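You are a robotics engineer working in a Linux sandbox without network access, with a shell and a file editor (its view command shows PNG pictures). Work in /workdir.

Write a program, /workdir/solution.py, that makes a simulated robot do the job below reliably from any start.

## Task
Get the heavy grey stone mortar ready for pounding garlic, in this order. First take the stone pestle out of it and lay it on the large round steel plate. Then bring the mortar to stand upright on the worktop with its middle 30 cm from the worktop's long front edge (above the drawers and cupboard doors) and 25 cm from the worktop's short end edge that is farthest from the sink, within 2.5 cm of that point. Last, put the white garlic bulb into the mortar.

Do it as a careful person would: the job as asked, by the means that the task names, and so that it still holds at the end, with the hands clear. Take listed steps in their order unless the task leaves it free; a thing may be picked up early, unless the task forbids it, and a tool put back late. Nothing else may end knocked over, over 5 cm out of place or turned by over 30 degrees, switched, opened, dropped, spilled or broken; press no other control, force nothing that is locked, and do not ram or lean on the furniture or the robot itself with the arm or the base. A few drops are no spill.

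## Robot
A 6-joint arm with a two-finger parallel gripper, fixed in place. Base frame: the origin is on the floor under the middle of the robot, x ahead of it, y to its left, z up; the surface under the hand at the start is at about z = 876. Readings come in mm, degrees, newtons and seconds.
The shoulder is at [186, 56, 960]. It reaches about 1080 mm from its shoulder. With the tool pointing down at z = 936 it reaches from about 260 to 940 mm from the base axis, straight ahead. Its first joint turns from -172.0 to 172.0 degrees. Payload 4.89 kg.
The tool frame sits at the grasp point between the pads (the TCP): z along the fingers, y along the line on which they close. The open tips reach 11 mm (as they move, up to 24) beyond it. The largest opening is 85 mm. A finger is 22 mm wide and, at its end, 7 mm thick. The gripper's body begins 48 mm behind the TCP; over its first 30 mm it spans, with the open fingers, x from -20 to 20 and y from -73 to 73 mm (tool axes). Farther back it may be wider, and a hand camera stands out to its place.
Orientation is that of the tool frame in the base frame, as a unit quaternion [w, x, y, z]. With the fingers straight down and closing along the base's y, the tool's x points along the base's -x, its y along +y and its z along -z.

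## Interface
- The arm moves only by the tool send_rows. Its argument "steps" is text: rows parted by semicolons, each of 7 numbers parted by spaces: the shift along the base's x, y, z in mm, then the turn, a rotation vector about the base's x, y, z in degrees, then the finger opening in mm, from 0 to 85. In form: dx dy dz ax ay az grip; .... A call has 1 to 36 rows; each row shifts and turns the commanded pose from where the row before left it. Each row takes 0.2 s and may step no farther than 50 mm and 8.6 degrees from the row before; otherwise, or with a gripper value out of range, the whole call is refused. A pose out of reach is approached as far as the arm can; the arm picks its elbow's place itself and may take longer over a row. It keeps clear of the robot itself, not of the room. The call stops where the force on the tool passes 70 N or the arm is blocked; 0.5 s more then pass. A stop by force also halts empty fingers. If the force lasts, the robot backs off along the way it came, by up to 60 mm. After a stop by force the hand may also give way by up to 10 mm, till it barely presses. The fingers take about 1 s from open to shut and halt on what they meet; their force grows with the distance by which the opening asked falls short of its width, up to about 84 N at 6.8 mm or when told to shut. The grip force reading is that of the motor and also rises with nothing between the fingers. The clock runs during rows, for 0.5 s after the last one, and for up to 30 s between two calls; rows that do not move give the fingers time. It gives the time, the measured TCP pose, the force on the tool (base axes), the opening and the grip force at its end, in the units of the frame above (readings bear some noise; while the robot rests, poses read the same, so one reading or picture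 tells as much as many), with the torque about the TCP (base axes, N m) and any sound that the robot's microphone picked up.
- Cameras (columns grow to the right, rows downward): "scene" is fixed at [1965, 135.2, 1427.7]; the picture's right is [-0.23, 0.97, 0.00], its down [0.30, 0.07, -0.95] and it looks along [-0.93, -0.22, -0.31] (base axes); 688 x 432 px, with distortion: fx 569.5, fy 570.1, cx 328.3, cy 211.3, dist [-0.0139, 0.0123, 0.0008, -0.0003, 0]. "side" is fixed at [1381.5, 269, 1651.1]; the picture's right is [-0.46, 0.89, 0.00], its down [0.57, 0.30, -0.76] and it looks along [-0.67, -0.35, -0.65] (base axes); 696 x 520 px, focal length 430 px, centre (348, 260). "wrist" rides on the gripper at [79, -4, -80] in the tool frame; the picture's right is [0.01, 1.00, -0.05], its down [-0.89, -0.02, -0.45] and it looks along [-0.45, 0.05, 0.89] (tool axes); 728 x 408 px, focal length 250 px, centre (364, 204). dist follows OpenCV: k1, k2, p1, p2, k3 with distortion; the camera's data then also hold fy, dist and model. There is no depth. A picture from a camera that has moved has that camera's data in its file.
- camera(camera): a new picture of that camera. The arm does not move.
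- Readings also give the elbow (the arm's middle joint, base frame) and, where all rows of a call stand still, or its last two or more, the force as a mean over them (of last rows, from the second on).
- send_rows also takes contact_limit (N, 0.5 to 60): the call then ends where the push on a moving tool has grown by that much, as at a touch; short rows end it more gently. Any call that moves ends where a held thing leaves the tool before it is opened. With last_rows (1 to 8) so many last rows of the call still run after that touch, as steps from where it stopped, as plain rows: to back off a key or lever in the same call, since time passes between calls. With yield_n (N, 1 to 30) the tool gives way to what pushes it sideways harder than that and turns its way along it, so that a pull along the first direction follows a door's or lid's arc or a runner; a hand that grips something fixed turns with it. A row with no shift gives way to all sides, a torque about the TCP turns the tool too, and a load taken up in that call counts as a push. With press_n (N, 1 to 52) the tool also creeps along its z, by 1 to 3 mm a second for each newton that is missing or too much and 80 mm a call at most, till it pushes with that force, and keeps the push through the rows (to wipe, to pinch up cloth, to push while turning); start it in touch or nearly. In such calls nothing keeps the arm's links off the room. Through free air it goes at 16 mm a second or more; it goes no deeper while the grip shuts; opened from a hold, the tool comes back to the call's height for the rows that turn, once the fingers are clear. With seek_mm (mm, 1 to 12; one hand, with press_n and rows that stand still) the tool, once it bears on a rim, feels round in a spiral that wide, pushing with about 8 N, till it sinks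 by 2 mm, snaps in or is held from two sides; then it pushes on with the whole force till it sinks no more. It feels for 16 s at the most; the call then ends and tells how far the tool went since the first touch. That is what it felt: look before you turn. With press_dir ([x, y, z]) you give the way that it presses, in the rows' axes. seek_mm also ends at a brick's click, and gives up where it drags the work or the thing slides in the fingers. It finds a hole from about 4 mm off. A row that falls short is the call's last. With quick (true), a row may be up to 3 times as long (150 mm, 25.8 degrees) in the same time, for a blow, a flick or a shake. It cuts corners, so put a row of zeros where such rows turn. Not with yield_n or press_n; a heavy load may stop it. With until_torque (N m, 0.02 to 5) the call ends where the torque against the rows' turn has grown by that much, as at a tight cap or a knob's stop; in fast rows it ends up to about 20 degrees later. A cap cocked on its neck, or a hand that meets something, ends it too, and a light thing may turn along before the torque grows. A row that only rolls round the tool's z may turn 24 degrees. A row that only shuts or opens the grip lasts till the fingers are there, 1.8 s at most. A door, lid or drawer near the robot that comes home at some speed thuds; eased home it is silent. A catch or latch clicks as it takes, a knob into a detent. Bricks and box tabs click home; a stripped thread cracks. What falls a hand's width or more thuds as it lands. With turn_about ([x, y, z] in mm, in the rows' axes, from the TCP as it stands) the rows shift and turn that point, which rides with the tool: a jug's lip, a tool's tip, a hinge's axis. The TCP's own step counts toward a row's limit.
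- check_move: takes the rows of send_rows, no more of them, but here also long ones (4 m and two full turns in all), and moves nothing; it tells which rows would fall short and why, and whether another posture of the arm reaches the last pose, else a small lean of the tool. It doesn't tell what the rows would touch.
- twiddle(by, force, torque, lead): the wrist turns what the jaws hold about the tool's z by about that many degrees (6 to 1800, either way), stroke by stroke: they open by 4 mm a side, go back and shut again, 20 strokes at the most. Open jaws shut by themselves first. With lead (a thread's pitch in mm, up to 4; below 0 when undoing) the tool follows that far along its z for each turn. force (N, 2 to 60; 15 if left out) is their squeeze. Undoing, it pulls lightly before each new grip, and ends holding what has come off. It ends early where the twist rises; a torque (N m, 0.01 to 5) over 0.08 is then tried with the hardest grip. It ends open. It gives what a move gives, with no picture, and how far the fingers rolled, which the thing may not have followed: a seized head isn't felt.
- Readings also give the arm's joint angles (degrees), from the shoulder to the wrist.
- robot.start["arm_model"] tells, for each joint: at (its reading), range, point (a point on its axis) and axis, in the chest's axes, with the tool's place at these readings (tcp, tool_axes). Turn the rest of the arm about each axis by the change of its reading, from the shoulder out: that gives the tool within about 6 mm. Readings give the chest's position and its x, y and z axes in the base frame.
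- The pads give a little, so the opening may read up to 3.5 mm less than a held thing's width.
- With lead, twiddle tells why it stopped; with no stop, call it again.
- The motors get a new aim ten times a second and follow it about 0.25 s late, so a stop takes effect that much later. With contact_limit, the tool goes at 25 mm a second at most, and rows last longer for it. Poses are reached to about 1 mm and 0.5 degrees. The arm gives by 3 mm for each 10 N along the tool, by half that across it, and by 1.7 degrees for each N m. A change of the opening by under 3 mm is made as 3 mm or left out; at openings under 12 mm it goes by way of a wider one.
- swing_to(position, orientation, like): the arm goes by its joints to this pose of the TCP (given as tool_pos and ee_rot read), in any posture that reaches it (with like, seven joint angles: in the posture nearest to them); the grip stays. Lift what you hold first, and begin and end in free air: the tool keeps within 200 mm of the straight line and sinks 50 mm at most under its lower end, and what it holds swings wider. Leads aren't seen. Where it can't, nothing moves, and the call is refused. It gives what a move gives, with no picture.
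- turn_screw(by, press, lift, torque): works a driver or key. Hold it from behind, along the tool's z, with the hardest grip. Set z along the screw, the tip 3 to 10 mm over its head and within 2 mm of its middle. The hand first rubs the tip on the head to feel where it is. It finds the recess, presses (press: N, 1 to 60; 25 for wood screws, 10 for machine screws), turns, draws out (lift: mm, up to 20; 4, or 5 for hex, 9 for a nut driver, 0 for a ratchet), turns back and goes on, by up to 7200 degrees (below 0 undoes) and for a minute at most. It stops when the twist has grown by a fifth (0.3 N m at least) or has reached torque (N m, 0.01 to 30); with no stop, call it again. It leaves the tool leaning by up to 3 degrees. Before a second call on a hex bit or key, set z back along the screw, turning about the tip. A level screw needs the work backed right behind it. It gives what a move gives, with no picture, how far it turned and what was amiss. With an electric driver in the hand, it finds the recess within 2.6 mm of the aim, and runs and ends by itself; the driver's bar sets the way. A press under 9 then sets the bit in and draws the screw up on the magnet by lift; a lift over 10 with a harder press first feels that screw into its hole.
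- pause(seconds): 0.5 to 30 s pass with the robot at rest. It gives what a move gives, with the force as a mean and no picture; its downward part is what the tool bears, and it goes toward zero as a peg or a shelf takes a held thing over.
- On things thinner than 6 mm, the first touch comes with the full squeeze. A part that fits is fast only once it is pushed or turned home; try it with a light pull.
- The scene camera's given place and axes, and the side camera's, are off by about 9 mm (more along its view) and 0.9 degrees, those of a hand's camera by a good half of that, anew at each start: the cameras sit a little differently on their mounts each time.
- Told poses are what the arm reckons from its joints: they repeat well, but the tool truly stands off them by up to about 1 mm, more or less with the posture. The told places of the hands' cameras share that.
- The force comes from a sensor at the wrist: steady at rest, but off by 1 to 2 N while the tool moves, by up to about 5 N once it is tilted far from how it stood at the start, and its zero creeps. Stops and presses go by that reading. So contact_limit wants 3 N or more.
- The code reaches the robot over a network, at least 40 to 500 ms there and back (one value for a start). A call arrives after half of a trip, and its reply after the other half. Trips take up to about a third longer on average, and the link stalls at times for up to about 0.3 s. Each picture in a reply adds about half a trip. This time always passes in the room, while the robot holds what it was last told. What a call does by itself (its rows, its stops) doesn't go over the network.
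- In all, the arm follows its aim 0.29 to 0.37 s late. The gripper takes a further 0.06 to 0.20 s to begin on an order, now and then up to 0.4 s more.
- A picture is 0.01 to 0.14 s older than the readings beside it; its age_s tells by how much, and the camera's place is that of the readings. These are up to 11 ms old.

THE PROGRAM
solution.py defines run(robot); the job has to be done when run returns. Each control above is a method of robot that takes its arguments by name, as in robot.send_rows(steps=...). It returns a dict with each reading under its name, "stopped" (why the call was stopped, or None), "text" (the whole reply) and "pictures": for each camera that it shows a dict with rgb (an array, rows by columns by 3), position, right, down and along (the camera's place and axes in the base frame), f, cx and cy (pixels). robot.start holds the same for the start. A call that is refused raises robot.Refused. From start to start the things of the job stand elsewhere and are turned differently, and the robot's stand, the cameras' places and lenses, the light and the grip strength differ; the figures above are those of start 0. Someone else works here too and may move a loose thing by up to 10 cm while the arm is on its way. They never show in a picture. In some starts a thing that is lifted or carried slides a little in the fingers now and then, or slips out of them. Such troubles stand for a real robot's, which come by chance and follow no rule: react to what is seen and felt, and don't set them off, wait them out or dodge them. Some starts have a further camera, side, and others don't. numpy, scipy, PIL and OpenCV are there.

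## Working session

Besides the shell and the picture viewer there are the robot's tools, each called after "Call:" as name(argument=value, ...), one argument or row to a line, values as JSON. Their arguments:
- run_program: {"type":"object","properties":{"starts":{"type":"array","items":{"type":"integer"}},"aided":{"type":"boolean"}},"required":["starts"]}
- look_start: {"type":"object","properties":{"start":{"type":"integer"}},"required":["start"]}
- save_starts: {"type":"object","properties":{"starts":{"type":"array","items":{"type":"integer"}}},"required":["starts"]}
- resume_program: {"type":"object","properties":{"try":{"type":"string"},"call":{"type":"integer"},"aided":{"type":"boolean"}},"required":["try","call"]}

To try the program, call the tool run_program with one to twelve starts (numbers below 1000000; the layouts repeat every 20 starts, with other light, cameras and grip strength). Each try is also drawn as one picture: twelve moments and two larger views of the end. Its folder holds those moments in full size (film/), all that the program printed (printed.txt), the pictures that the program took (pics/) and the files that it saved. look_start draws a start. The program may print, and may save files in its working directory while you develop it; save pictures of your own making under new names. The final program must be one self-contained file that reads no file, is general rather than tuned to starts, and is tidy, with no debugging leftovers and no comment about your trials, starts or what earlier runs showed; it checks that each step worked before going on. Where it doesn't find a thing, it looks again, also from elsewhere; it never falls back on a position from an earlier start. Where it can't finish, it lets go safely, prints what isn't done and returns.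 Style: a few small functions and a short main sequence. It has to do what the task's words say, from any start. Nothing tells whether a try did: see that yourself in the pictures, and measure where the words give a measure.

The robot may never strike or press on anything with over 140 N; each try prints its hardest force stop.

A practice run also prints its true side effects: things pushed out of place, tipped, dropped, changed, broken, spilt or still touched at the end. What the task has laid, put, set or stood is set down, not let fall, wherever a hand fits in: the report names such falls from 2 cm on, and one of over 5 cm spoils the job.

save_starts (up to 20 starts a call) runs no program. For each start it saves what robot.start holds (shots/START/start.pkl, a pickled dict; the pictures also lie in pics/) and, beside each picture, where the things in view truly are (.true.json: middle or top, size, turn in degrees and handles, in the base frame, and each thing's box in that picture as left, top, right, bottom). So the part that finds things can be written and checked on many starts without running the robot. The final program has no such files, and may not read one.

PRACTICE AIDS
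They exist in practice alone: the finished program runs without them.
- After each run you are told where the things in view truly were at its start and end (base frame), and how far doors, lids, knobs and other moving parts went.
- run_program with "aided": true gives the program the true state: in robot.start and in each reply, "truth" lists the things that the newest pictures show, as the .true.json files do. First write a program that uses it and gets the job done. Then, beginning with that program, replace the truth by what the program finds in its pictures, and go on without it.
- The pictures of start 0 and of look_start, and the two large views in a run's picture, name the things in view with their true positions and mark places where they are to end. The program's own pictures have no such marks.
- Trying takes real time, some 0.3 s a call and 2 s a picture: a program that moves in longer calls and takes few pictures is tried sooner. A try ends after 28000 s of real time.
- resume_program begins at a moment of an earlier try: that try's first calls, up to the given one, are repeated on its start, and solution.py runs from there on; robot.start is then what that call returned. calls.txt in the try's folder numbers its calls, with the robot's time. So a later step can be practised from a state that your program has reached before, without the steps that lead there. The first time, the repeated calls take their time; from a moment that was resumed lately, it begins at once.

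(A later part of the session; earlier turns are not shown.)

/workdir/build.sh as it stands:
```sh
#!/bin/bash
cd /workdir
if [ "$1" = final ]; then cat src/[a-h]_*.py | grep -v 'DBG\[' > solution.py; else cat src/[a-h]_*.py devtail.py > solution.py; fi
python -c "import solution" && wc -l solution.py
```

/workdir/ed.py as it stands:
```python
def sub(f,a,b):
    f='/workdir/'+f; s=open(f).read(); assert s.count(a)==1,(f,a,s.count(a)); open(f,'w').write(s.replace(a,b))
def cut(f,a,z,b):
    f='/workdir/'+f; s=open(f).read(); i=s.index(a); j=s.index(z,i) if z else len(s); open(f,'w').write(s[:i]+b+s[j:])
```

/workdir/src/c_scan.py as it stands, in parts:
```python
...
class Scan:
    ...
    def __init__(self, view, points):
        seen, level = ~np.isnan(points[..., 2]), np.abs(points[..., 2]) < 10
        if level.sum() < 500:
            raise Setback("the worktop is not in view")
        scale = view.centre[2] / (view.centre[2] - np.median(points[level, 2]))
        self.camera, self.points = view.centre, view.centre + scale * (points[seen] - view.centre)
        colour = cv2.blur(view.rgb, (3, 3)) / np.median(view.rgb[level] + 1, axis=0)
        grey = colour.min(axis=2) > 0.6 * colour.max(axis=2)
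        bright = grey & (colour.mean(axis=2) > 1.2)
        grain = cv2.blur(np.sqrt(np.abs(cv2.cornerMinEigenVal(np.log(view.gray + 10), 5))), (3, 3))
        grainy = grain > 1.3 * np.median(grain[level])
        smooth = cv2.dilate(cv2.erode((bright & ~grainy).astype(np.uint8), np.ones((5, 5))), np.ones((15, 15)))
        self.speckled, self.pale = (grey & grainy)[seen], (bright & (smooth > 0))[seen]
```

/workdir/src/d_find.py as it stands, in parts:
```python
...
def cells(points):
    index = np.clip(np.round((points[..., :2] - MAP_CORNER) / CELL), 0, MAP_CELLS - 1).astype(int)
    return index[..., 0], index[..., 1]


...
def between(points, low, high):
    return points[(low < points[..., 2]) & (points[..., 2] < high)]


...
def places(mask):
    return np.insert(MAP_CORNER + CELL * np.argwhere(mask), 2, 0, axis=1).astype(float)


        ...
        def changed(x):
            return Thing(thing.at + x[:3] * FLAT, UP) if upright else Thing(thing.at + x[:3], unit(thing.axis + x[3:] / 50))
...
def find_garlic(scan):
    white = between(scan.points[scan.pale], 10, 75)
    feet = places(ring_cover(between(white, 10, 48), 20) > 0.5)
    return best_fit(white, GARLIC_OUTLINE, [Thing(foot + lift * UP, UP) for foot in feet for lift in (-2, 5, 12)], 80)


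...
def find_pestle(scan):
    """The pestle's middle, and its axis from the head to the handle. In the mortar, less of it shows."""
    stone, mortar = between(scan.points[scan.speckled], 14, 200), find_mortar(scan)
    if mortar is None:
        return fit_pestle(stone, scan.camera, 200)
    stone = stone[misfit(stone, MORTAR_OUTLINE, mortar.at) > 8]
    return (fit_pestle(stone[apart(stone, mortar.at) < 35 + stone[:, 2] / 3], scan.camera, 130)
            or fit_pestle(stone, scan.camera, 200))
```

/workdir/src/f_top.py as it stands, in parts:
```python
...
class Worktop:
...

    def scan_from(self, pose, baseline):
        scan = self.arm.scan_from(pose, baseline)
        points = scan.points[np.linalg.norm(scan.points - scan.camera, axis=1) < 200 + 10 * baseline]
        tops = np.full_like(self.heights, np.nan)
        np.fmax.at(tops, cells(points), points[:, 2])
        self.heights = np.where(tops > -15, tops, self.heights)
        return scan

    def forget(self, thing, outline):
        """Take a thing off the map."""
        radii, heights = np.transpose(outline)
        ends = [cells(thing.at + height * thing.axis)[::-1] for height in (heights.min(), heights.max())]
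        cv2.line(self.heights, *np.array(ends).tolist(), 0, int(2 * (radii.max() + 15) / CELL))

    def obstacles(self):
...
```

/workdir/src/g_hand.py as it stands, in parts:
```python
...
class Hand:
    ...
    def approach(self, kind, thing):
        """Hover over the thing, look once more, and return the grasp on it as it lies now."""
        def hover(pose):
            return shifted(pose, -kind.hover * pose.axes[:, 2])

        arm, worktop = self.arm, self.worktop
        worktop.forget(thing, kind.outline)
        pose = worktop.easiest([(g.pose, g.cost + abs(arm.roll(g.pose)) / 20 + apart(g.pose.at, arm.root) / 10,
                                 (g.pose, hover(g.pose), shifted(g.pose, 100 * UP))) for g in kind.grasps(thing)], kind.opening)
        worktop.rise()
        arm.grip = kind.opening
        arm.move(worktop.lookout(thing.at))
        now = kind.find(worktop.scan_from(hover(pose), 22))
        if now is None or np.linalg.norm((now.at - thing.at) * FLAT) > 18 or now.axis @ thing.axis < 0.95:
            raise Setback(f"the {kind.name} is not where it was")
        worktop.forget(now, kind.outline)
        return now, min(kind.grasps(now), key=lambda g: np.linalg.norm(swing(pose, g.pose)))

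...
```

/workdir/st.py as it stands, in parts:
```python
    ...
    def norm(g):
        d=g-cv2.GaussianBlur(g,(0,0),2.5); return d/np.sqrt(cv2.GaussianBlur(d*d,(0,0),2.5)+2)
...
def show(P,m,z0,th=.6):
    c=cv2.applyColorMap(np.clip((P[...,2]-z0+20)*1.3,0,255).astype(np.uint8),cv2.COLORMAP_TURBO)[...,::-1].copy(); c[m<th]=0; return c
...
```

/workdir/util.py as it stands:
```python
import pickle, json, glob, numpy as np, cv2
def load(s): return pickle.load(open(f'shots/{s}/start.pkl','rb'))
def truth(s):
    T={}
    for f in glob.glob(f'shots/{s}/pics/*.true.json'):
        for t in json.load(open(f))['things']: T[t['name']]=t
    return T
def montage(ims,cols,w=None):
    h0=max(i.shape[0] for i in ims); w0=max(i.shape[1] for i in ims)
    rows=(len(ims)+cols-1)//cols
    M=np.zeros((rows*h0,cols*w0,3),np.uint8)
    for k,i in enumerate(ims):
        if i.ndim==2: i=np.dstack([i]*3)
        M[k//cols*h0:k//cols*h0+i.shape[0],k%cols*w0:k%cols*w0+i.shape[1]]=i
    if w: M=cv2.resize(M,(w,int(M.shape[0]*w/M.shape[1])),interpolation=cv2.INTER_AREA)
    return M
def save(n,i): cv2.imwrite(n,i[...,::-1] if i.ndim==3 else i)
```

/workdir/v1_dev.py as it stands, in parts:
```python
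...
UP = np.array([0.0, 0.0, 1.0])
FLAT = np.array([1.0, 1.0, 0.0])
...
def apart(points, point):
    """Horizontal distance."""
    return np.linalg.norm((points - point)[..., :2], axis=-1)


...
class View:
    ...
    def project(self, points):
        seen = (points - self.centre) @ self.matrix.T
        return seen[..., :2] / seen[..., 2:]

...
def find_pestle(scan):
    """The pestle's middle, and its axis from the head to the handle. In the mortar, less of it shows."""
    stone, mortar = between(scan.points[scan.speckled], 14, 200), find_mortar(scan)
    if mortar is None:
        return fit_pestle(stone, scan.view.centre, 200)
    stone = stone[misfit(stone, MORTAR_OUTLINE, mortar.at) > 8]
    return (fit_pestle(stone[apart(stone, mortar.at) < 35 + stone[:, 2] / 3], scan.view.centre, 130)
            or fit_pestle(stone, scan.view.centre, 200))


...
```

```bash
cd /workdir && sed -i 's/for lift in (-2, 5, 12)\], 80)/for lift in (-2, 5, 12)], 120)/' src/d_find.py && ./build.sh && cat > show.sh <<'E'
#!/bin/bash
# show.sh dir [pattern]
grep -v view_from $1/out.txt | grep -E "${2:-.}" | sed -e 's/array//g' -e 's/  */ /g' -e 's/, (\[ 0., 0., 100.\])//' -e 's/stopped in row//' -e 's/the force on the tool changed.*/touch/' -e 's/[][(),]//g' -e 's/  */ /g' | cut -c1-150
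E
chmod +x show.sh
```

```text
896 solution.py
```

Call:
run_program(
  starts=[1,3,4,7,8,10],
)

```text
start 1: the program ran to its end; ended at 302 s after 192 calls; force stops 0; side effects: none; picture: runs/019_start1/film.png
truly, at the start (base frame, mm): pestle middle [493.0, -568.0, 961.0], turned -107.0 degrees; steel plate middle [803.0, 183.0, 879.0], turned 88.0 degrees; mortar middle [468.0, -591.0, 913.0], turned -142.0 degrees; worktop right of the hob top [657.0, -306.0, 868.0], turned -174.0 degrees; garlic bulb middle [615.0, -128.0, 893.0], turned 44.0 degrees
truly, at the end (base frame, mm): pestle middle [801.0, 199.0, 887.0], turned -86.0 degrees; steel plate middle [803.0, 183.0, 879.0], turned 88.0 degrees; mortar middle [544.0, -7.0, 913.0], turned -115.0 degrees; worktop right of the hob top [657.0, -306.0, 868.0], turned -174.0 degrees; garlic bulb middle [545.0, -2.0, 917.0], turned 61.0 degrees; steel cup of turmeric middle [800.0, -19.0, 886.0], turned -114.0 degrees
truly, parts that move: dial turns from 0 (shut) to 355 (open) degrees: 0 at the start, 0 to 0 on the way, 0 at the end; yellow gas lever turns from 0 (shut) to 90 (open) degrees: 0 at the start, 0 to 0 on the way, 0 at the end
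Setback: the mortar is not where it was
Done.
goal [544.2  -6.2 867. ] t 301.1

start 3: the program ran to its end; ended at 301 s after 185 calls; force stops 0; side effects: none; picture: runs/019_start3/film.png
truly, at the start (base frame, mm): pestle middle [843.0, -494.0, 962.0], turned -72.0 degrees; steel plate middle [893.0, 422.0, 880.0], turned -35.0 degrees; mortar middle [853.0, -526.0, 913.0], turned -98.0 degrees; worktop right of the hob top [879.0, -195.0, 868.0], turned -138.0 degrees; garlic bulb middle [723.0, -245.0, 894.0], turned -69.0 degrees
truly, at the end (base frame, mm): pestle middle [896.0, 423.0, 891.0], turned -31.0 degrees; steel plate middle [893.0, 422.0, 880.0], turned -35.0 degrees; mortar middle [613.0, -15.0, 913.0], turned -78.0 degrees; worktop right of the hob top [879.0, -195.0, 868.0], turned -138.0 degrees; garlic bulb middle [609.0, -13.0, 918.0], turned -62.0 degrees; steel cup of turmeric middle [888.0, 129.0, 887.0], turned -133.0 degrees
truly, parts that move: dial turns from 0 (shut) to 355 (open) degrees: 0 at the start, 0 to 0 on the way, 0 at the end; yellow gas lever turns from 0 (shut) to 90 (open) degrees: 0 at the start, 0 to 0 on the way, 0 at the end; front right burner knob turns from 0 (shut) to 180 (open) degrees: 0 at the start, 0 to 0 on the way, 0 at the end; back right burner knob turns from 0 (shut) to 180 (open) degrees: 0 at the start, 0 to 0 on the way, 0 at the end
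Done.
goal [612.3 -15.1 868.5] t 301.0

start 4: the program ran to its end; ended at 343 s after 207 calls; force stops 0; side effects: none; picture: runs/019_start4/film.png
truly, at the start (base frame, mm): pestle middle [458.0, -582.0, 966.0], turned -104.0 degrees; steel plate middle [877.0, 188.0, 884.0], turned -161.0 degrees; mortar middle [450.0, -616.0, 918.0], turned -129.0 degrees; worktop right of the hob top [638.0, -325.0, 873.0], turned -175.0 degrees; garlic bulb middle [337.0, -113.0, 898.0], turned -120.0 degrees; dial middle [487.0, -360.0, 920.0], turned to 0.0 degrees (shut 0.0, open 355.0)
truly, at the end (base frame, mm): pestle middle [879.0, 190.0, 895.0], turned -79.0 degrees; steel plate middle [877.0, 187.0, 884.0], turned -161.0 degrees; mortar middle [533.0, -23.0, 918.0], turned -75.0 degrees; worktop right of the hob top [638.0, -325.0, 873.0], turned -175.0 degrees; garlic bulb middle [536.0, -26.0, 922.0], turned -91.0 degrees; teaspoon middle [713.0, -54.0, 880.0], turned -151.0 degrees; steel cup of turmeric middle [827.0, -117.0, 891.0], turned -154.0 degrees
truly, parts that move: dial turns from 0 (shut) to 355 (open) degrees: 0 at the start, 0 to 0 on the way, 0 at the end; yellow gas lever turns from 0 (shut) to 90 (open) degrees: 0 at the start, 0 to 0 on the way, 0 at the end
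Setback: the pestle is not where it was
Setback: the pestle is not where it was
Done.
goal [532.6 -23.5 873.3] t 342.4

start 7: the program ran to its end; ended at 322 s after 179 calls; force stops 0; side effects: none; picture: runs/019_start7/film.png
truly, at the start (base frame, mm): pestle middle [331.0, -706.0, 958.0], turned -137.0 degrees; steel plate middle [756.0, -39.0, 876.0], turned -14.0 degrees; mortar middle [298.0, -714.0, 910.0], turned -175.0 degrees; worktop right of the hob top [541.0, -454.0, 865.0], turned 174.0 degrees; garlic bulb middle [416.0, -291.0, 891.0], turned 14.0 degrees
truly, at the end (base frame, mm): pestle middle [746.0, -39.0, 888.0], turned -118.0 degrees; steel plate middle [756.0, -39.0, 876.0], turned -14.0 degrees; mortar middle [487.0, -139.0, 910.0], turned -140.0 degrees; worktop right of the hob top [541.0, -454.0, 865.0], turned 174.0 degrees; garlic bulb middle [488.0, -137.0, 915.0], turned 19.0 degrees; steel cup of turmeric middle [731.0, -250.0, 883.0], turned 173.0 degrees; teaspoon middle [599.0, -252.0, 872.0], turned -92.0 degrees
truly, parts that move: dial turns from 0 (shut) to 355 (open) degrees: 0 at the start, 0 to 0 on the way, 0 at the end
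Done.
goal [ 491.3 -139.3  866.2] t 321.3

start 8: the program ran to its end; ended at 316 s after 172 calls; force stops 0; side effects: none; picture: runs/019_start8/film.png
truly, at the start (base frame, mm): pestle middle [448.0, -582.0, 959.0], turned -124.0 degrees; steel plate middle [820.0, 98.0, 877.0], turned -168.0 degrees; mortar middle [429.0, -610.0, 911.0], turned -150.0 degrees; worktop right of the hob top [683.0, -358.0, 866.0], turned -177.0 degrees; garlic bulb middle [395.0, -421.0, 891.0], turned 138.0 degrees; dial middle [482.0, -405.0, 913.0], turned to 0.0 degrees (shut 0.0, open 355.0); steel tumbler middle [603.0, -336.0, 914.0], turned -145.0 degrees; kitchen timer middle [482.0, -405.0, 883.0], turned 147.0 degrees
truly, at the end (base frame, mm): pestle middle [821.0, 101.0, 888.0], turned -99.0 degrees; steel plate middle [820.0, 98.0, 877.0], turned -168.0 degrees; mortar middle [586.0, -51.0, 911.0], turned -140.0 degrees; worktop right of the hob top [683.0, -358.0, 866.0], turned -177.0 degrees; garlic bulb middle [586.0, -53.0, 915.0], turned 169.0 degrees; steel cup of turmeric middle [862.0, -88.0, 884.0], turned -141.0 degrees; teaspoon middle [725.0, -138.0, 873.0], turned -142.0 degrees
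truly, parts that move: dial turns from 0 (shut) to 355 (open) degrees: 0 at the start, 0 to 0 on the way, 0 at the end; yellow gas lever turns from 0 (shut) to 90 (open) degrees: 0 at the start, 0 to 0 on the way, 0 at the end
Done.
goal [587.8 -48.4 863.3] t 315.4

start 10: the program ran to its end; ended at 287 s after 187 calls; force stops 0; side effects: none; picture: runs/019_start10/film.png
truly, at the start (base frame, mm): pestle middle [486.0, -563.0, 960.0], turned -138.0 degrees; steel plate middle [768.0, 220.0, 879.0], turned 64.0 degrees; mortar middle [469.0, -592.0, 912.0], turned -157.0 degrees; worktop right of the hob top [640.0, -302.0, 867.0], turned -174.0 degrees; garlic bulb middle [479.0, -211.0, 893.0], turned -134.0 degrees; lid middle [689.0, -500.0, 1135.0], turned -165.0 degrees; dial middle [587.0, -364.0, 915.0], turned to 0.0 degrees (shut 0.0, open 355.0)
truly, at the end (base frame, mm): pestle middle [768.0, 223.0, 890.0], turned -86.0 degrees; steel plate middle [768.0, 220.0, 879.0], turned 64.0 degrees; mortar middle [529.0, -4.0, 912.0], turned -137.0 degrees; worktop right of the hob top [640.0, -302.0, 867.0], turned -174.0 degrees; garlic bulb middle [526.0, -4.0, 917.0], turned -112.0 degrees; steel cup of turmeric middle [792.0, -77.0, 885.0], turned 148.0 degrees; teaspoon middle [710.0, -51.0, 874.0], turned -101.0 degrees
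truly, parts that move: dial turns from 0 (shut) to 355 (open) degrees: 0 at the start, 0 to 0 on the way, 0 at the end; yellow gas lever turns from 0 (shut) to 90 (open) degrees: 0 at the start, 0 to 0 on the way, 0 at the end; top drawer slides from 0 (shut) to 475 (open) mm: 0 at the start, 0 to 0 on the way, 0 at the end; second drawer slides from 0 (shut) to 475 (open) mm: 0 at the start, 0 to 0 on the way, 0 at the end
Setback: the pestle is not where it was
Done.
goal [530.1  -1.4 868.2] t 286.4
```

```bash
cd /workdir; cp solution.py v2_dev.py; for s in 1 4 10; do echo == $s; ./show.sh runs/019_start$s 'FIND|PRINT' | grep -B3 -A2 Setback; done; echo == 8; ./show.sh runs/019_start8 'FIND (pestle|mortar)|SURVEY'; echo == 7;  ./show.sh runs/019_start7 'FIND (pestle|mortar)|set_down|ROUTE'; python - <<'E'
from util import *
save('v/a.png',montage([cv2.imread(f)[20:210,20:230,::-1] for f in sorted(glob.glob('runs/019_*/route*.png'))],7,1470))
E
```

```text
== 1
FIND pestle scan 6 525.5 -126. 20.3 0.7 99.9 -3.9 score 473.0
FIND mortar scan 8 109.3 -873.2 0. score 1407.0
FIND mortar scan 9 101.6 -809.6 0. score 1300.0
PRINT Setback: the mortar is not where it was
FIND mortar scan 11 101.5 -810.3 0. score 1478.0
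FIND mortar scan 12 101.7 -810.1 0. score 1477.0
== 4
FIND mortar scan 3 117. -883. 0. score 1009.0
FIND pestle scan 3 131.1 -846.7 93.3 -24. -53.4 -81.1 score 319.0
FIND pestle scan 4 129.6 -848.2 91.5 15.5 49.7 85.4 score 523.0
PRINT Setback: the pestle is not where it was
FIND plate scan 5 606.9 -119.7 0. score 95.0
FIND pestle scan 6 129. -847.1 92.5 -27.4 -53.5 -79.9 score 273.0
FIND pestle scan 7 129.2 -848.3 91.3 15.9 49.4 85.5 score 603.0
PRINT Setback: the pestle is not where it was
FIND plate scan 8 608.9 -120. 0. score 91.0
FIND pestle scan 9 129.2 -847.7 91.5 16.2 48.8 85.8 score 282.0
== 10
FIND mortar scan 3 129.5 -880.7 0. score 1098.0
FIND pestle scan 3 152.1 -851.5 94.6 -56.6 -29.4 -77. score 374.0
FIND pestle scan 4 150.3 -853.4 91. 43.3 33.3 83.7 score 570.0
PRINT Setback: the pestle is not where it was
FIND plate scan 5 508. -104.2 0. score 99.0
FIND pestle scan 6 150.4 -853.5 91.9 43.3 34. 83.5 score 355.0
== 8
SURVEY False goal 586.8 -48.8 863.5 yaw 3.2 wall None -0. 0.6 0.4 -9.5 1.9 -4.7
SURVEY True goal 587.8 -48.4 863.3 yaw 3.2 wall None -0. 0.7 0.4 -9.4 1.8 -4.6
SURVEY True goal 587.8 -48.4 863.3 yaw 3.2 wall -969.0 -0. 0.7 0.4 -9.4 1.8 -4.6
FIND mortar scan 0 None score 0
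FIND mortar scan 1 61.1 -852.2 0. score 948.0
FIND mortar scan 3 61.1 -851.1 0. score 788.0
FIND pestle scan 3 84.4 -822.5 93.8 29.7 42.9 85.3 score 404.0
FIND pestle scan 4 84.2 -823. 93.7 31.1 42.6 85. score 540.0
FIND pestle scan 6 489.2 -162.8 20.9 18.5 98.2 -2.5 score 471.0
FIND mortar scan 8 61.5 -852.2 0. score 1471.0
FIND mortar scan 9 61.9 -851.7 0. score 696.0
FIND mortar scan 10 248.5 -300.5 0. score 1251.0
FIND mortar scan 10 248.5 -300.5 0. score 1251.0
FIND mortar scan 10 248.5 -300.5 0. score 1251.0
FIND mortar scan 15 248.5 -300.2 0. score 709.0
FIND mortar scan 16 248.6 -300.4 0. score 945.0
FIND mortar scan 16 248.6 -300.4 0. score 945.0
FIND pestle scan 17 488.7 -160.4 20.2 18.5 98.2 -4.8 score 496.0
== 7
FIND mortar scan 0 None score 0
FIND mortar scan 2 None score 0
FIND mortar scan 3 None score 0
FIND mortar scan 4 113.3 -892.9 0. score 964.0
FIND mortar scan 5 112.9 -890.3 0. score 951.0
FIND pestle scan 5 146.9 -878.6 91.2 35.2 42.5 83.4 score 475.0
FIND pestle scan 6 146.2 -878.2 90.7 35.8 41.9 83.5 score 600.0
ROUTE 105. 105. 105. 78. 78. 78. 62. 50. 50. 50. 50. 19. 8. 40. 40. 40. 40.
 set_down t 148.3 n 35 519.5 -134.9 45. lean 47 J6 -53.0 str 724 F 0.2 -1.6 -4.6 gap 26.8 25.9 27: touch
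 set_down t 149.8 n 11 519.5 -135. 44.8 lean 47 J6 -53.0 str 725 F -0.4 -2.4 -3.8 gap 26.8 25.9 3: touch
FIND pestle scan 8 490.4 -175.2 19.9 34.4 93.9 -2.7 score 526.0
FIND mortar scan 10 113.8 -891. 0. score 1613.0
FIND mortar scan 11 114.7 -890.2 0. score 853.0
ROUTE 11. 5. 7. 48. 61. 96. 99. 111. 104. 48. 48. 21. 11.
 set_down t 216.8 n 22 197.1 -281.1 67.2 lean 11 J6 78.0 str 298 F 0.7 0.3 -10.5 gap 16.0 25.6 16: touch
 set_down t 218.4 n 10 196.9 -281.2 67.3 lean 10 J6 78.0 str 300 F 0.5 0.5 -10.6 gap 16.0 26.2 4: touch
FIND mortar scan 12 245.4 -300.5 0. score 1678.0
FIND mortar scan 12 245.4 -300.5 0. score 1678.0
FIND mortar scan 12 245.4 -300.5 0. score 1678.0
ROUTE 3. 4. 92. 95. 98.
FIND mortar scan 16 244.7 -299.1 0. score 918.0
 set_down t 299.8 n 40 245.3 -299.6 66.9 lean 0 J6 15.6 str 391 F 2.0 0.5 0.5 gap 54.0 14.2 32: touch
 set_down t 301.2 n 11 245. -299.9 66.8 lean 0 J6 15.6 str 391 F 0.9 -0.1 0.6 gap 54.0 14.5 3: touch
FIND mortar scan 17 244.9 -300.7 0. score 1247.0
FIND mortar scan 17 244.9 -300.7 0. score 1247.0
FIND pestle scan 18 490.3 -176. 19.2 35.5 93.4 -3.1 score 489.0
```

View /workdir/v/a.png

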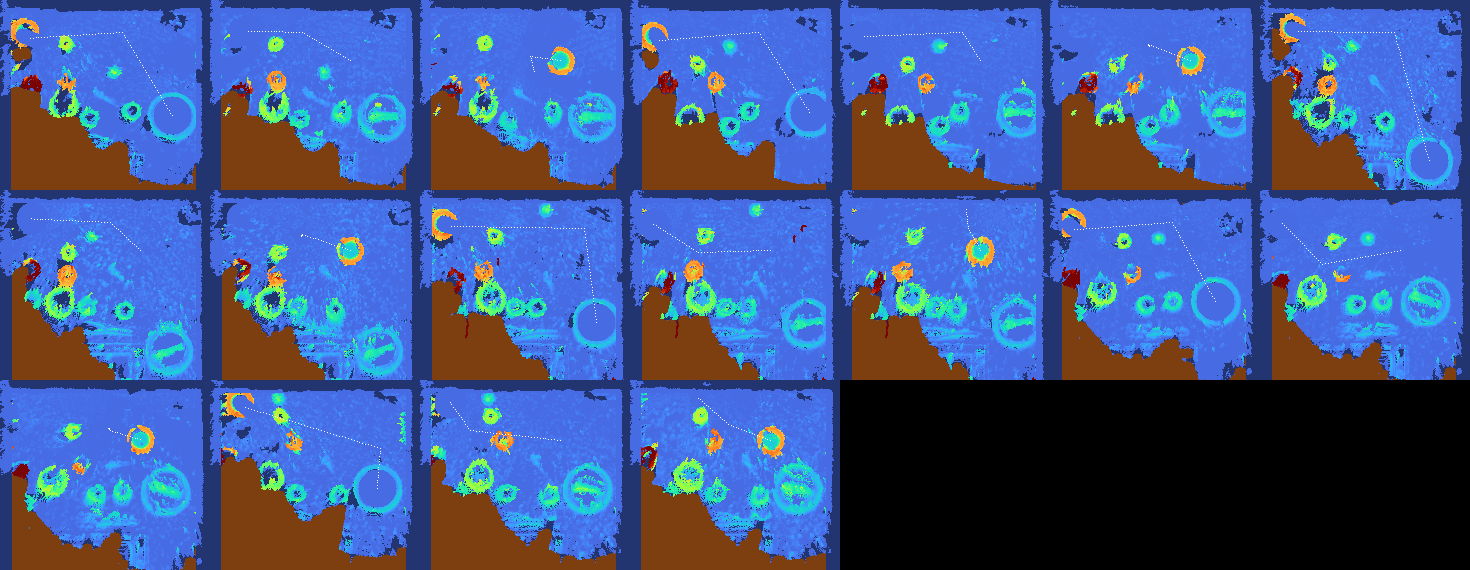

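```bash
cd /workdir && python - <<'E'
from ed import *
sub('src/c_scan.py','''        self.camera, self.points = view.centre, view.centre + scale * (points[seen] - view.centre)
''','''        points = view.centre + scale * (points - view.centre)
        self.view, self.heights, self.points = view, points[..., 2], points[seen]
''')
open('src/c_scan.py','a').write('''
    def sees_past(self, points):
        columns, rows = self.view.project(points).T
        behind = ndimage.map_coordinates(self.heights, (rows, columns), order=0, cval=np.nan)
        return (behind < points[:, 2] - 18) & (points[:, 2] < self.view.centre[2] - 30)
''')
s=open('src/d_find.py').read().replace('scan.camera','scan.view.centre'); open('src/d_find.py','w').write(s)
cut('src/f_top.py','    def scan_from','    def forget','''    def scan_from(self, pose, baseline):
        """Scan and update the map, on which a thing stays until the camera sees through its place."""
        scan = self.arm.scan_from(pose, baseline)
        raised = self.heights > 25
        summits = places(raised) + self.heights[raised, None] * UP
        self.heights[cells(summits[scan.sees_past(summits)])] = np.nan
        points = scan.points[np.linalg.norm(scan.points - scan.view.centre, axis=1) < 150 + 11 * baseline]
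        points = between(points, -20, 400)
        tops = np.full_like(self.heights, np.nan)
        np.fmax.at(tops, cells(points), points[:, 2])
        self.heights = np.where(raised | np.isnan(tops), np.fmax(self.heights, tops), tops)
        return scan

''')
sub('src/g_hand.py','np.linalg.norm((now.at - thing.at) * FLAT) > 18 or now.axis @ thing.axis < 0.95','apart(now.at, thing.at) > 18 or abs(now.axis @ thing.axis) < 0.95')
E
./build.sh; rm runs/01[89]_*/scans.pkl
```

```text
907 solution.py
```

Call:
run_program(
  starts=[2,5,6,9,11,12,13,15,16,17,18,19],
)

```text
start 2: the program ran to its end; ended at 271 s after 184 calls; force stops 0; side effects: none; picture: runs/020_start2/film.png
truly, at the start (base frame, mm): pestle middle [424.0, -629.0, 967.0], turned -144.0 degrees; steel plate middle [872.0, 12.0, 884.0], turned 178.0 degrees; mortar middle [396.0, -649.0, 918.0], turned -170.0 degrees; worktop right of the hob top [622.0, -461.0, 873.0], turned 176.0 degrees; garlic bulb middle [535.0, -301.0, 899.0], turned 53.0 degrees
truly, at the end (base frame, mm): pestle middle [878.0, 16.0, 895.0], turned -86.0 degrees; steel plate middle [872.0, 12.0, 884.0], turned 178.0 degrees; mortar middle [565.0, -146.0, 918.0], turned -127.0 degrees; worktop right of the hob top [622.0, -461.0, 873.0], turned 176.0 degrees; garlic bulb middle [563.0, -144.0, 923.0], turned 51.0 degrees; teaspoon middle [716.0, -228.0, 880.0], turned -47.0 degrees; steel cup of turmeric middle [882.0, -259.0, 891.0], turned 163.0 degrees
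truly, parts that move: dial turns from 0 (shut) to 355 (open) degrees: 0 at the start, 0 to 0 on the way, 0 at the end; top drawer slides from 0 (shut) to 475 (open) mm: 0 at the start, 0 to 0 on the way, 0 at the end; second drawer slides from 0 (shut) to 475 (open) mm: 0 at the start, 0 to 0 on the way, 0 at the end
Done.
goal [ 565.8 -145.8  875.9] t 271.2

start 5: the program ran to its end; ended at 284 s after 180 calls; force stops 0; side effects: none; picture: runs/020_start5/film.png
truly, at the start (base frame, mm): pestle middle [386.0, -710.0, 960.0], turned -157.0 degrees; steel plate middle [881.0, -52.0, 878.0], turned -33.0 degrees; mortar middle [363.0, -735.0, 912.0], turned -152.0 degrees; worktop right of the hob top [595.0, -494.0, 867.0], turned 175.0 degrees; garlic bulb middle [438.0, -374.0, 892.0], turned 58.0 degrees
truly, at the end (base frame, mm): pestle middle [883.0, -51.0, 890.0], turned -94.0 degrees; steel plate middle [881.0, -52.0, 878.0], turned -33.0 degrees; mortar middle [542.0, -180.0, 912.0], turned -132.0 degrees; worktop right of the hob top [595.0, -494.0, 867.0], turned 175.0 degrees; garlic bulb middle [543.0, -178.0, 916.0], turned 66.0 degrees; steel cup of turmeric middle [847.0, -306.0, 885.0], turned 172.0 degrees
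truly, parts that move: dial turns from 0 (shut) to 355 (open) degrees: 0 at the start, 0 to 0 on the way, 0 at the end; top drawer slides from 0 (shut) to 475 (open) mm: 0 at the start, 0 to 0 on the way, 0 at the end; second drawer slides from 0 (shut) to 475 (open) mm: 0 at the start, 0 to 0 on the way, 0 at the end; oven temperature dial turns from 0 (shut) to 260 (open) degrees: 0 at the start, 0 to 0 on the way, 0 at the end; yellow gas lever turns from 0 (shut) to 90 (open) degrees: 0 at the start, 0 to 0 on the way, 0 at the end
Done.
goal [ 542.3 -179.4  868.7] t 283.8

start 6: the program ran to its end; ended at 329 s after 184 calls; force stops 0; side effects: none; picture: runs/020_start6/film.png
truly, at the start (base frame, mm): pestle middle [456.0, -603.0, 972.0], turned -145.0 degrees; steel plate middle [769.0, 155.0, 892.0], turned -154.0 degrees; mortar middle [430.0, -621.0, 925.0], turned -157.0 degrees; worktop right of the hob top [626.0, -352.0, 880.0], turned -179.0 degrees; garlic bulb middle [335.0, -174.0, 906.0], turned 150.0 degrees
truly, at the end (base frame, mm): pestle middle [770.0, 158.0, 903.0], turned -101.0 degrees; steel plate middle [769.0, 155.0, 892.0], turned -154.0 degrees; mortar middle [538.0, -46.0, 925.0], turned -128.0 degrees; worktop right of the hob top [626.0, -352.0, 880.0], turned -179.0 degrees; garlic bulb middle [536.0, -43.0, 930.0], turned -180.0 degrees; steel cup of turmeric middle [786.0, -130.0, 899.0], turned -125.0 degrees
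truly, parts that move: dial turns from 0 (shut) to 355 (open) degrees: 0 at the start, 0 to 0 on the way, 0 at the end; top drawer slides from 0 (shut) to 475 (open) mm: 0 at the start, 0 to 0 on the way, 0 at the end; second drawer slides from 0 (shut) to 475 (open) mm: 0 at the start, 0 to 0 on the way, 0 at the end; yellow gas lever turns from 0 (shut) to 90 (open) degrees: 0 at the start, 0 to 0 on the way, 0 at the end
Done.
goal [538.6 -46.1 882.7] t 328.2

start 9: the program ran to its end; ended at 298 s after 206 calls; force stops 0; side effects: none; picture: runs/020_start9/film.png
truly, at the start (base frame, mm): pestle middle [372.0, -619.0, 962.0], turned -145.0 degrees; steel plate middle [950.0, 88.0, 882.0], turned -5.0 degrees; mortar middle [353.0, -646.0, 915.0], turned -156.0 degrees; worktop right of the hob top [622.0, -423.0, 870.0], turned 178.0 degrees; garlic bulb middle [335.0, -152.0, 896.0], turned -84.0 degrees; dial middle [438.0, -454.0, 918.0], turned to 0.0 degrees (shut 0.0, open 355.0); kitchen timer middle [438.0, -454.0, 887.0], turned -175.0 degrees
truly, at the end (base frame, mm): pestle middle [952.0, 86.0, 893.0], turned -63.0 degrees; steel plate middle [950.0, 88.0, 882.0], turned -5.0 degrees; mortar middle [554.0, -111.0, 915.0], turned -137.0 degrees; worktop right of the hob top [622.0, -423.0, 870.0], turned 178.0 degrees; garlic bulb middle [556.0, -112.0, 920.0], turned -68.0 degrees; steel cup of turmeric middle [809.0, -188.0, 888.0], turned 156.0 degrees
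truly, parts that move: dial turns from 0 (shut) to 355 (open) degrees: 0 at the start, 0 to 0 on the way, 0 at the end; yellow gas lever turns from 0 (shut) to 90 (open) degrees: 0 at the start, 0 to 0 on the way, 0 at the end
Setback: the mortar is not where it was
Done.
goal [ 554.8 -110.5  870.5] t 297.4

start 11: the program ran to its end; ended at 496 s after 298 calls; force stops 0; side effects: none; picture: runs/020_start11/film.png
truly, at the start (base frame, mm): pestle middle [483.0, -630.0, 966.0], turned -127.0 degrees; steel plate middle [944.0, 146.0, 884.0], turned -144.0 degrees; mortar middle [462.0, -658.0, 917.0], turned -153.0 degrees; worktop right of the hob top [642.0, -353.0, 872.0], turned -176.0 degrees; garlic bulb middle [574.0, -310.0, 898.0], turned 171.0 degrees
truly, at the end (base frame, mm): pestle middle [947.0, 148.0, 891.0], turned 146.0 degrees; steel plate middle [944.0, 146.0, 884.0], turned -144.0 degrees; mortar middle [533.0, -54.0, 917.0], turned -138.0 degrees; worktop right of the hob top [642.0, -353.0, 872.0], turned -176.0 degrees; garlic bulb middle [538.0, -57.0, 922.0], turned -140.0 degrees; steel cup of turmeric middle [825.0, -46.0, 891.0], turned -161.0 degrees
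truly, parts that move: dial turns from 0 (shut) to 355 (open) degrees: 0 at the start, 0 to 0 on the way, 0 at the end; yellow gas lever turns from 0 (shut) to 90 (open) degrees: 0 at the start, 0 to 0 on the way, 0 at the end; top drawer slides from 0 (shut) to 475 (open) mm: 0 at the start, 0 to 0 on the way, 0 at the end; second drawer slides from 0 (shut) to 475 (open) mm: 0 at the start, 0 to 0 on the way, 0 at the end; front right burner knob turns from 0 (shut) to 180 (open) degrees: 0 at the start, 0 to 0 on the way, 0 at the end; oven temperature dial turns from 0 (shut) to 260 (open) degrees: 0 at the start, 0 to 0 on the way, 0 at the end; back right burner knob turns from 0 (shut) to 180 (open) degrees: 0 at the start, 0 to 0 on the way, 0 at the end
Setback: stopped in row 23: the held thing left the tool; the commanded pose is now the measured one
Setback: the mortar is not where it was
Setback: stopped in row 12: the held thing left the tool; the commanded pose is now the measured one
Setback: stopped in row 3: the held thing left the tool; the commanded pose is now the measured one
Done.
goal [540.9 -50.3 872.6] t 495.1

start 12: the program ran to its end; ended at 262 s after 166 calls; force stops 0; side effects: none; picture: runs/020_start12/film.png
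truly, at the start (base frame, mm): pestle middle [421.0, -591.0, 966.0], turned -116.0 degrees; steel plate middle [876.0, 121.0, 884.0], turned -173.0 degrees; mortar middle [406.0, -623.0, 917.0], turned -142.0 degrees; worktop right of the hob top [642.0, -371.0, 872.0], turned -179.0 degrees; garlic bulb middle [514.0, -269.0, 898.0], turned -100.0 degrees; dial middle [492.0, -401.0, 920.0], turned to 0.0 degrees (shut 0.0, open 355.0); steel tumbler middle [616.0, -355.0, 921.0], turned -161.0 degrees; kitchen timer middle [492.0, -401.0, 890.0], turned -156.0 degrees; teaspoon middle [699.0, -151.0, 880.0], turned -62.0 degrees; steel cup of salt middle [780.0, -271.0, 891.0], turned 144.0 degrees; steel bowl of grated coconut middle [773.0, -409.0, 899.0], turned -150.0 degrees
truly, at the end (base frame, mm): pestle middle [877.0, 124.0, 895.0], turned -82.0 degrees; steel plate middle [876.0, 121.0, 884.0], turned -173.0 degrees; mortar middle [560.0, -63.0, 917.0], turned -95.0 degrees; worktop right of the hob top [642.0, -371.0, 872.0], turned -179.0 degrees; garlic bulb middle [561.0, -64.0, 922.0], turned -98.0 degrees; steel cup of turmeric middle [812.0, -115.0, 891.0], turned -142.0 degrees; teaspoon middle [699.0, -151.0, 880.0], turned -62.0 degrees
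truly, parts that move: dial turns from 0 (shut) to 355 (open) degrees: 0 at the start, 0 to 0 on the way, 0 at the end
Done.
goal [557.9 -62.2 874.4] t 262.1

start 13: the program ran to its end; ended at 347 s after 193 calls; force stops 0; side effects: none; picture: runs/020_start13/film.png
truly, at the start (base frame, mm): pestle middle [427.0, -574.0, 960.0], turned -111.0 degrees; steel plate middle [830.0, 160.0, 878.0], turned -11.0 degrees; mortar middle [414.0, -607.0, 911.0], turned -137.0 degrees; worktop right of the hob top [655.0, -337.0, 866.0], turned -175.0 degrees; garlic bulb middle [353.0, -81.0, 892.0], turned 68.0 degrees
truly, at the end (base frame, mm): pestle middle [834.0, 159.0, 889.0], turned -86.0 degrees; steel plate middle [830.0, 160.0, 878.0], turned -11.0 degrees; mortar middle [545.0, -38.0, 911.0], turned -127.0 degrees; worktop right of the hob top [655.0, -337.0, 866.0], turned -175.0 degrees; garlic bulb middle [546.0, -37.0, 916.0], turned 86.0 degrees; steel cup of turmeric middle [813.0, -74.0, 884.0], turned -134.0 degrees; teaspoon middle [717.0, -102.0, 873.0], turned -52.0 degrees
truly, parts that move: dial turns from 0 (shut) to 355 (open) degrees: 0 at the start, 0 to 0 on the way, 0 at the end; yellow gas lever turns from 0 (shut) to 90 (open) degrees: 0 at the start, 0 to 0 on the way, 0 at the end
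Setback: the mortar is not where it was
Done.
goal [546.3 -36.5 867.1] t 346.5

start 15: the program ran to its end; ended at 245 s after 165 calls; force stops 0; side effects: none; picture: runs/020_start15/film.png
truly, at the start (base frame, mm): pestle middle [491.0, -520.0, 962.0], turned -153.0 degrees; steel plate middle [768.0, 137.0, 881.0], turned -89.0 degrees; mortar middle [467.0, -542.0, 915.0], turned -159.0 degrees; worktop right of the hob top [654.0, -327.0, 870.0], turned -176.0 degrees; garlic bulb middle [382.0, -238.0, 895.0], turned 83.0 degrees; dial middle [609.0, -304.0, 918.0], turned to 0.0 degrees (shut 0.0, open 355.0); kitchen timer middle [609.0, -304.0, 887.0], turned 137.0 degrees
truly, at the end (base frame, mm): pestle middle [769.0, 136.0, 892.0], turned -109.0 degrees; steel plate middle [768.0, 137.0, 881.0], turned -89.0 degrees; mortar middle [553.0, -24.0, 915.0], turned -119.0 degrees; worktop right of the hob top [654.0, -327.0, 870.0], turned -176.0 degrees; garlic bulb middle [552.0, -24.0, 919.0], turned 103.0 degrees; steel cup of turmeric middle [825.0, -103.0, 888.0], turned -160.0 degrees; teaspoon middle [712.0, -96.0, 877.0], turned -83.0 degrees
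truly, parts that move: dial turns from 0 (shut) to 355 (open) degrees: 0 at the start, 0 to 0 on the way, 0 at the end; top drawer slides from 0 (shut) to 475 (open) mm: 0 at the start, 0 to 0 on the way, 0 at the end; second drawer slides from 0 (shut) to 475 (open) mm: 0 at the start, 0 to 0 on the way, 0 at the end; yellow gas lever turns from 0 (shut) to 90 (open) degrees: 0 at the start, 0 to 0 on the way, 0 at the end
Done.
goal [554.1 -23.2 871.7] t 244.8

start 16: the program ran to its end; ended at 270 s after 179 calls; force stops 0; side effects: none; picture: runs/020_start16/film.png
truly, at the start (base frame, mm): pestle middle [472.0, -548.0, 961.0], turned -103.0 degrees; steel plate middle [782.0, 171.0, 881.0], turned -65.0 degrees; mortar middle [454.0, -574.0, 914.0], turned -157.0 degrees; worktop right of the hob top [636.0, -361.0, 869.0], turned -174.0 degrees; garlic bulb middle [337.0, -374.0, 895.0], turned 38.0 degrees; dial middle [517.0, -387.0, 917.0], turned to 0.0 degrees (shut 0.0, open 355.0); kitchen timer middle [517.0, -387.0, 887.0], turned 136.0 degrees; steel tumbler middle [609.0, -331.0, 918.0], turned -126.0 degrees
truly, at the end (base frame, mm): pestle middle [786.0, 176.0, 891.0], turned -76.0 degrees; steel plate middle [782.0, 171.0, 881.0], turned -65.0 degrees; mortar middle [523.0, -63.0, 914.0], turned -107.0 degrees; worktop right of the hob top [636.0, -361.0, 869.0], turned -174.0 degrees; garlic bulb middle [525.0, -63.0, 919.0], turned 46.0 degrees; steel cup of turmeric middle [837.0, -128.0, 888.0], turned -134.0 degrees
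truly, parts that move: dial turns from 0 (shut) to 355 (open) degrees: 0 at the start, 0 to 0 on the way, 0 at the end
Done.
goal [524.4 -62.1 871.4] t 269.5

start 17: the program ran to its end; ended at 300 s after 204 calls; force stops 0; side effects: pestle was let fall 5 cm into its place; picture: runs/020_start17/film.png
truly, at the start (base frame, mm): pestle middle [420.0, -543.0, 971.0], turned -109.0 degrees; steel plate middle [813.0, 119.0, 888.0], turned -169.0 degrees; mortar middle [409.0, -576.0, 922.0], turned -135.0 degrees; worktop right of the hob top [608.0, -373.0, 877.0], turned -179.0 degrees; garlic bulb middle [507.0, -268.0, 903.0], turned 42.0 degrees; dial middle [444.0, -354.0, 925.0], turned to 0.0 degrees (shut 0.0, open 355.0); kitchen timer middle [444.0, -354.0, 894.0], turned 135.0 degrees; lid middle [666.0, -578.0, 1144.0], turned -144.0 degrees; steel tumbler middle [668.0, -386.0, 925.0], turned 148.0 degrees
truly, at the end (base frame, mm): pestle middle [815.0, 124.0, 895.0], turned -76.0 degrees; steel plate middle [815.0, 122.0, 888.0], turned -168.0 degrees; mortar middle [528.0, -64.0, 922.0], turned -107.0 degrees; worktop right of the hob top [608.0, -373.0, 877.0], turned -179.0 degrees; garlic bulb middle [526.0, -64.0, 927.0], turned 46.0 degrees; steel cup of turmeric middle [833.0, -91.0, 895.0], turned -165.0 degrees; teaspoon middle [673.0, -137.0, 884.0], turned -111.0 degrees
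truly, parts that move: dial turns from 0 (shut) to 355 (open) degrees: 0 at the start, 0 to 0 on the way, 0 at the end
Setback: the pestle is not in the fingers
Done.
goal [526.3 -63.7 876.9] t 300.3

start 18: the program ran to its end; ended at 367 s after 205 calls; force stops 0; side effects: none; picture: runs/020_start18/film.png
truly, at the start (base frame, mm): pestle middle [426.0, -649.0, 959.0], turned -100.0 degrees; steel plate middle [848.0, 14.0, 878.0], turned -99.0 degrees; mortar middle [426.0, -681.0, 912.0], turned -134.0 degrees; worktop right of the hob top [667.0, -439.0, 867.0], turned 179.0 degrees; garlic bulb middle [421.0, -113.0, 892.0], turned -110.0 degrees
truly, at the end (base frame, mm): pestle middle [851.0, 15.0, 889.0], turned -84.0 degrees; steel plate middle [848.0, 15.0, 878.0], turned -99.0 degrees; mortar middle [594.0, -128.0, 912.0], turned -101.0 degrees; worktop right of the hob top [667.0, -439.0, 867.0], turned 179.0 degrees; garlic bulb middle [593.0, -132.0, 916.0], turned -97.0 degrees; steel cup of turmeric middle [859.0, -167.0, 885.0], turned -167.0 degrees; teaspoon middle [768.0, -196.0, 874.0], turned -77.0 degrees
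truly, parts that move: dial turns from 0 (shut) to 355 (open) degrees: 0 at the start, 0 to 0 on the way, 0 at the end; top drawer slides from 0 (shut) to 475 (open) mm: 0 at the start, 0 to 0 on the way, 0 at the end; second drawer slides from 0 (shut) to 475 (open) mm: 0 at the start, 0 to 0 on the way, 0 at the end; yellow gas lever turns from 0 (shut) to 90 (open) degrees: 0 at the start, 0 to 0 on the way, 0 at the end
Setback: the mortar is not where it was
Done.
goal [ 593.7 -128.2  868.1] t 366.4

start 19: the program ran to its end; ended at 287 s after 187 calls; force stops 0; side effects: none; picture: runs/020_start19/film.png
truly, at the start (base frame, mm): pestle middle [471.0, -564.0, 967.0], turned -130.0 degrees; steel plate middle [821.0, 187.0, 885.0], turned 21.0 degrees; mortar middle [449.0, -591.0, 918.0], turned -156.0 degrees; worktop right of the hob top [663.0, -330.0, 873.0], turned -173.0 degrees; garlic bulb middle [423.0, -376.0, 899.0], turned 39.0 degrees
truly, at the end (base frame, mm): pestle middle [822.0, 190.0, 896.0], turned -85.0 degrees; steel plate middle [821.0, 187.0, 885.0], turned 21.0 degrees; mortar middle [546.0, -33.0, 918.0], turned -125.0 degrees; worktop right of the hob top [663.0, -330.0, 873.0], turned -173.0 degrees; garlic bulb middle [543.0, -34.0, 923.0], turned 52.0 degrees; steel cup of turmeric middle [827.0, -41.0, 892.0], turned -145.0 degrees
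truly, parts that move: dial turns from 0 (shut) to 355 (open) degrees: 0 at the start, 0 to 0 on the way, 0 at the end; top drawer slides from 0 (shut) to 475 (open) mm: 0 at the start, 0 to 0 on the way, 0 at the end; second drawer slides from 0 (shut) to 475 (open) mm: 0 at the start, 0 to 0 on the way, 0 at the end; yellow gas lever turns from 0 (shut) to 90 (open) degrees: 0 at the start, 0 to 0 on the way, 0 at the end
Setback: the mortar is not where it was
Done.
goal [545.4 -31.3 874.6] t 286.8
```

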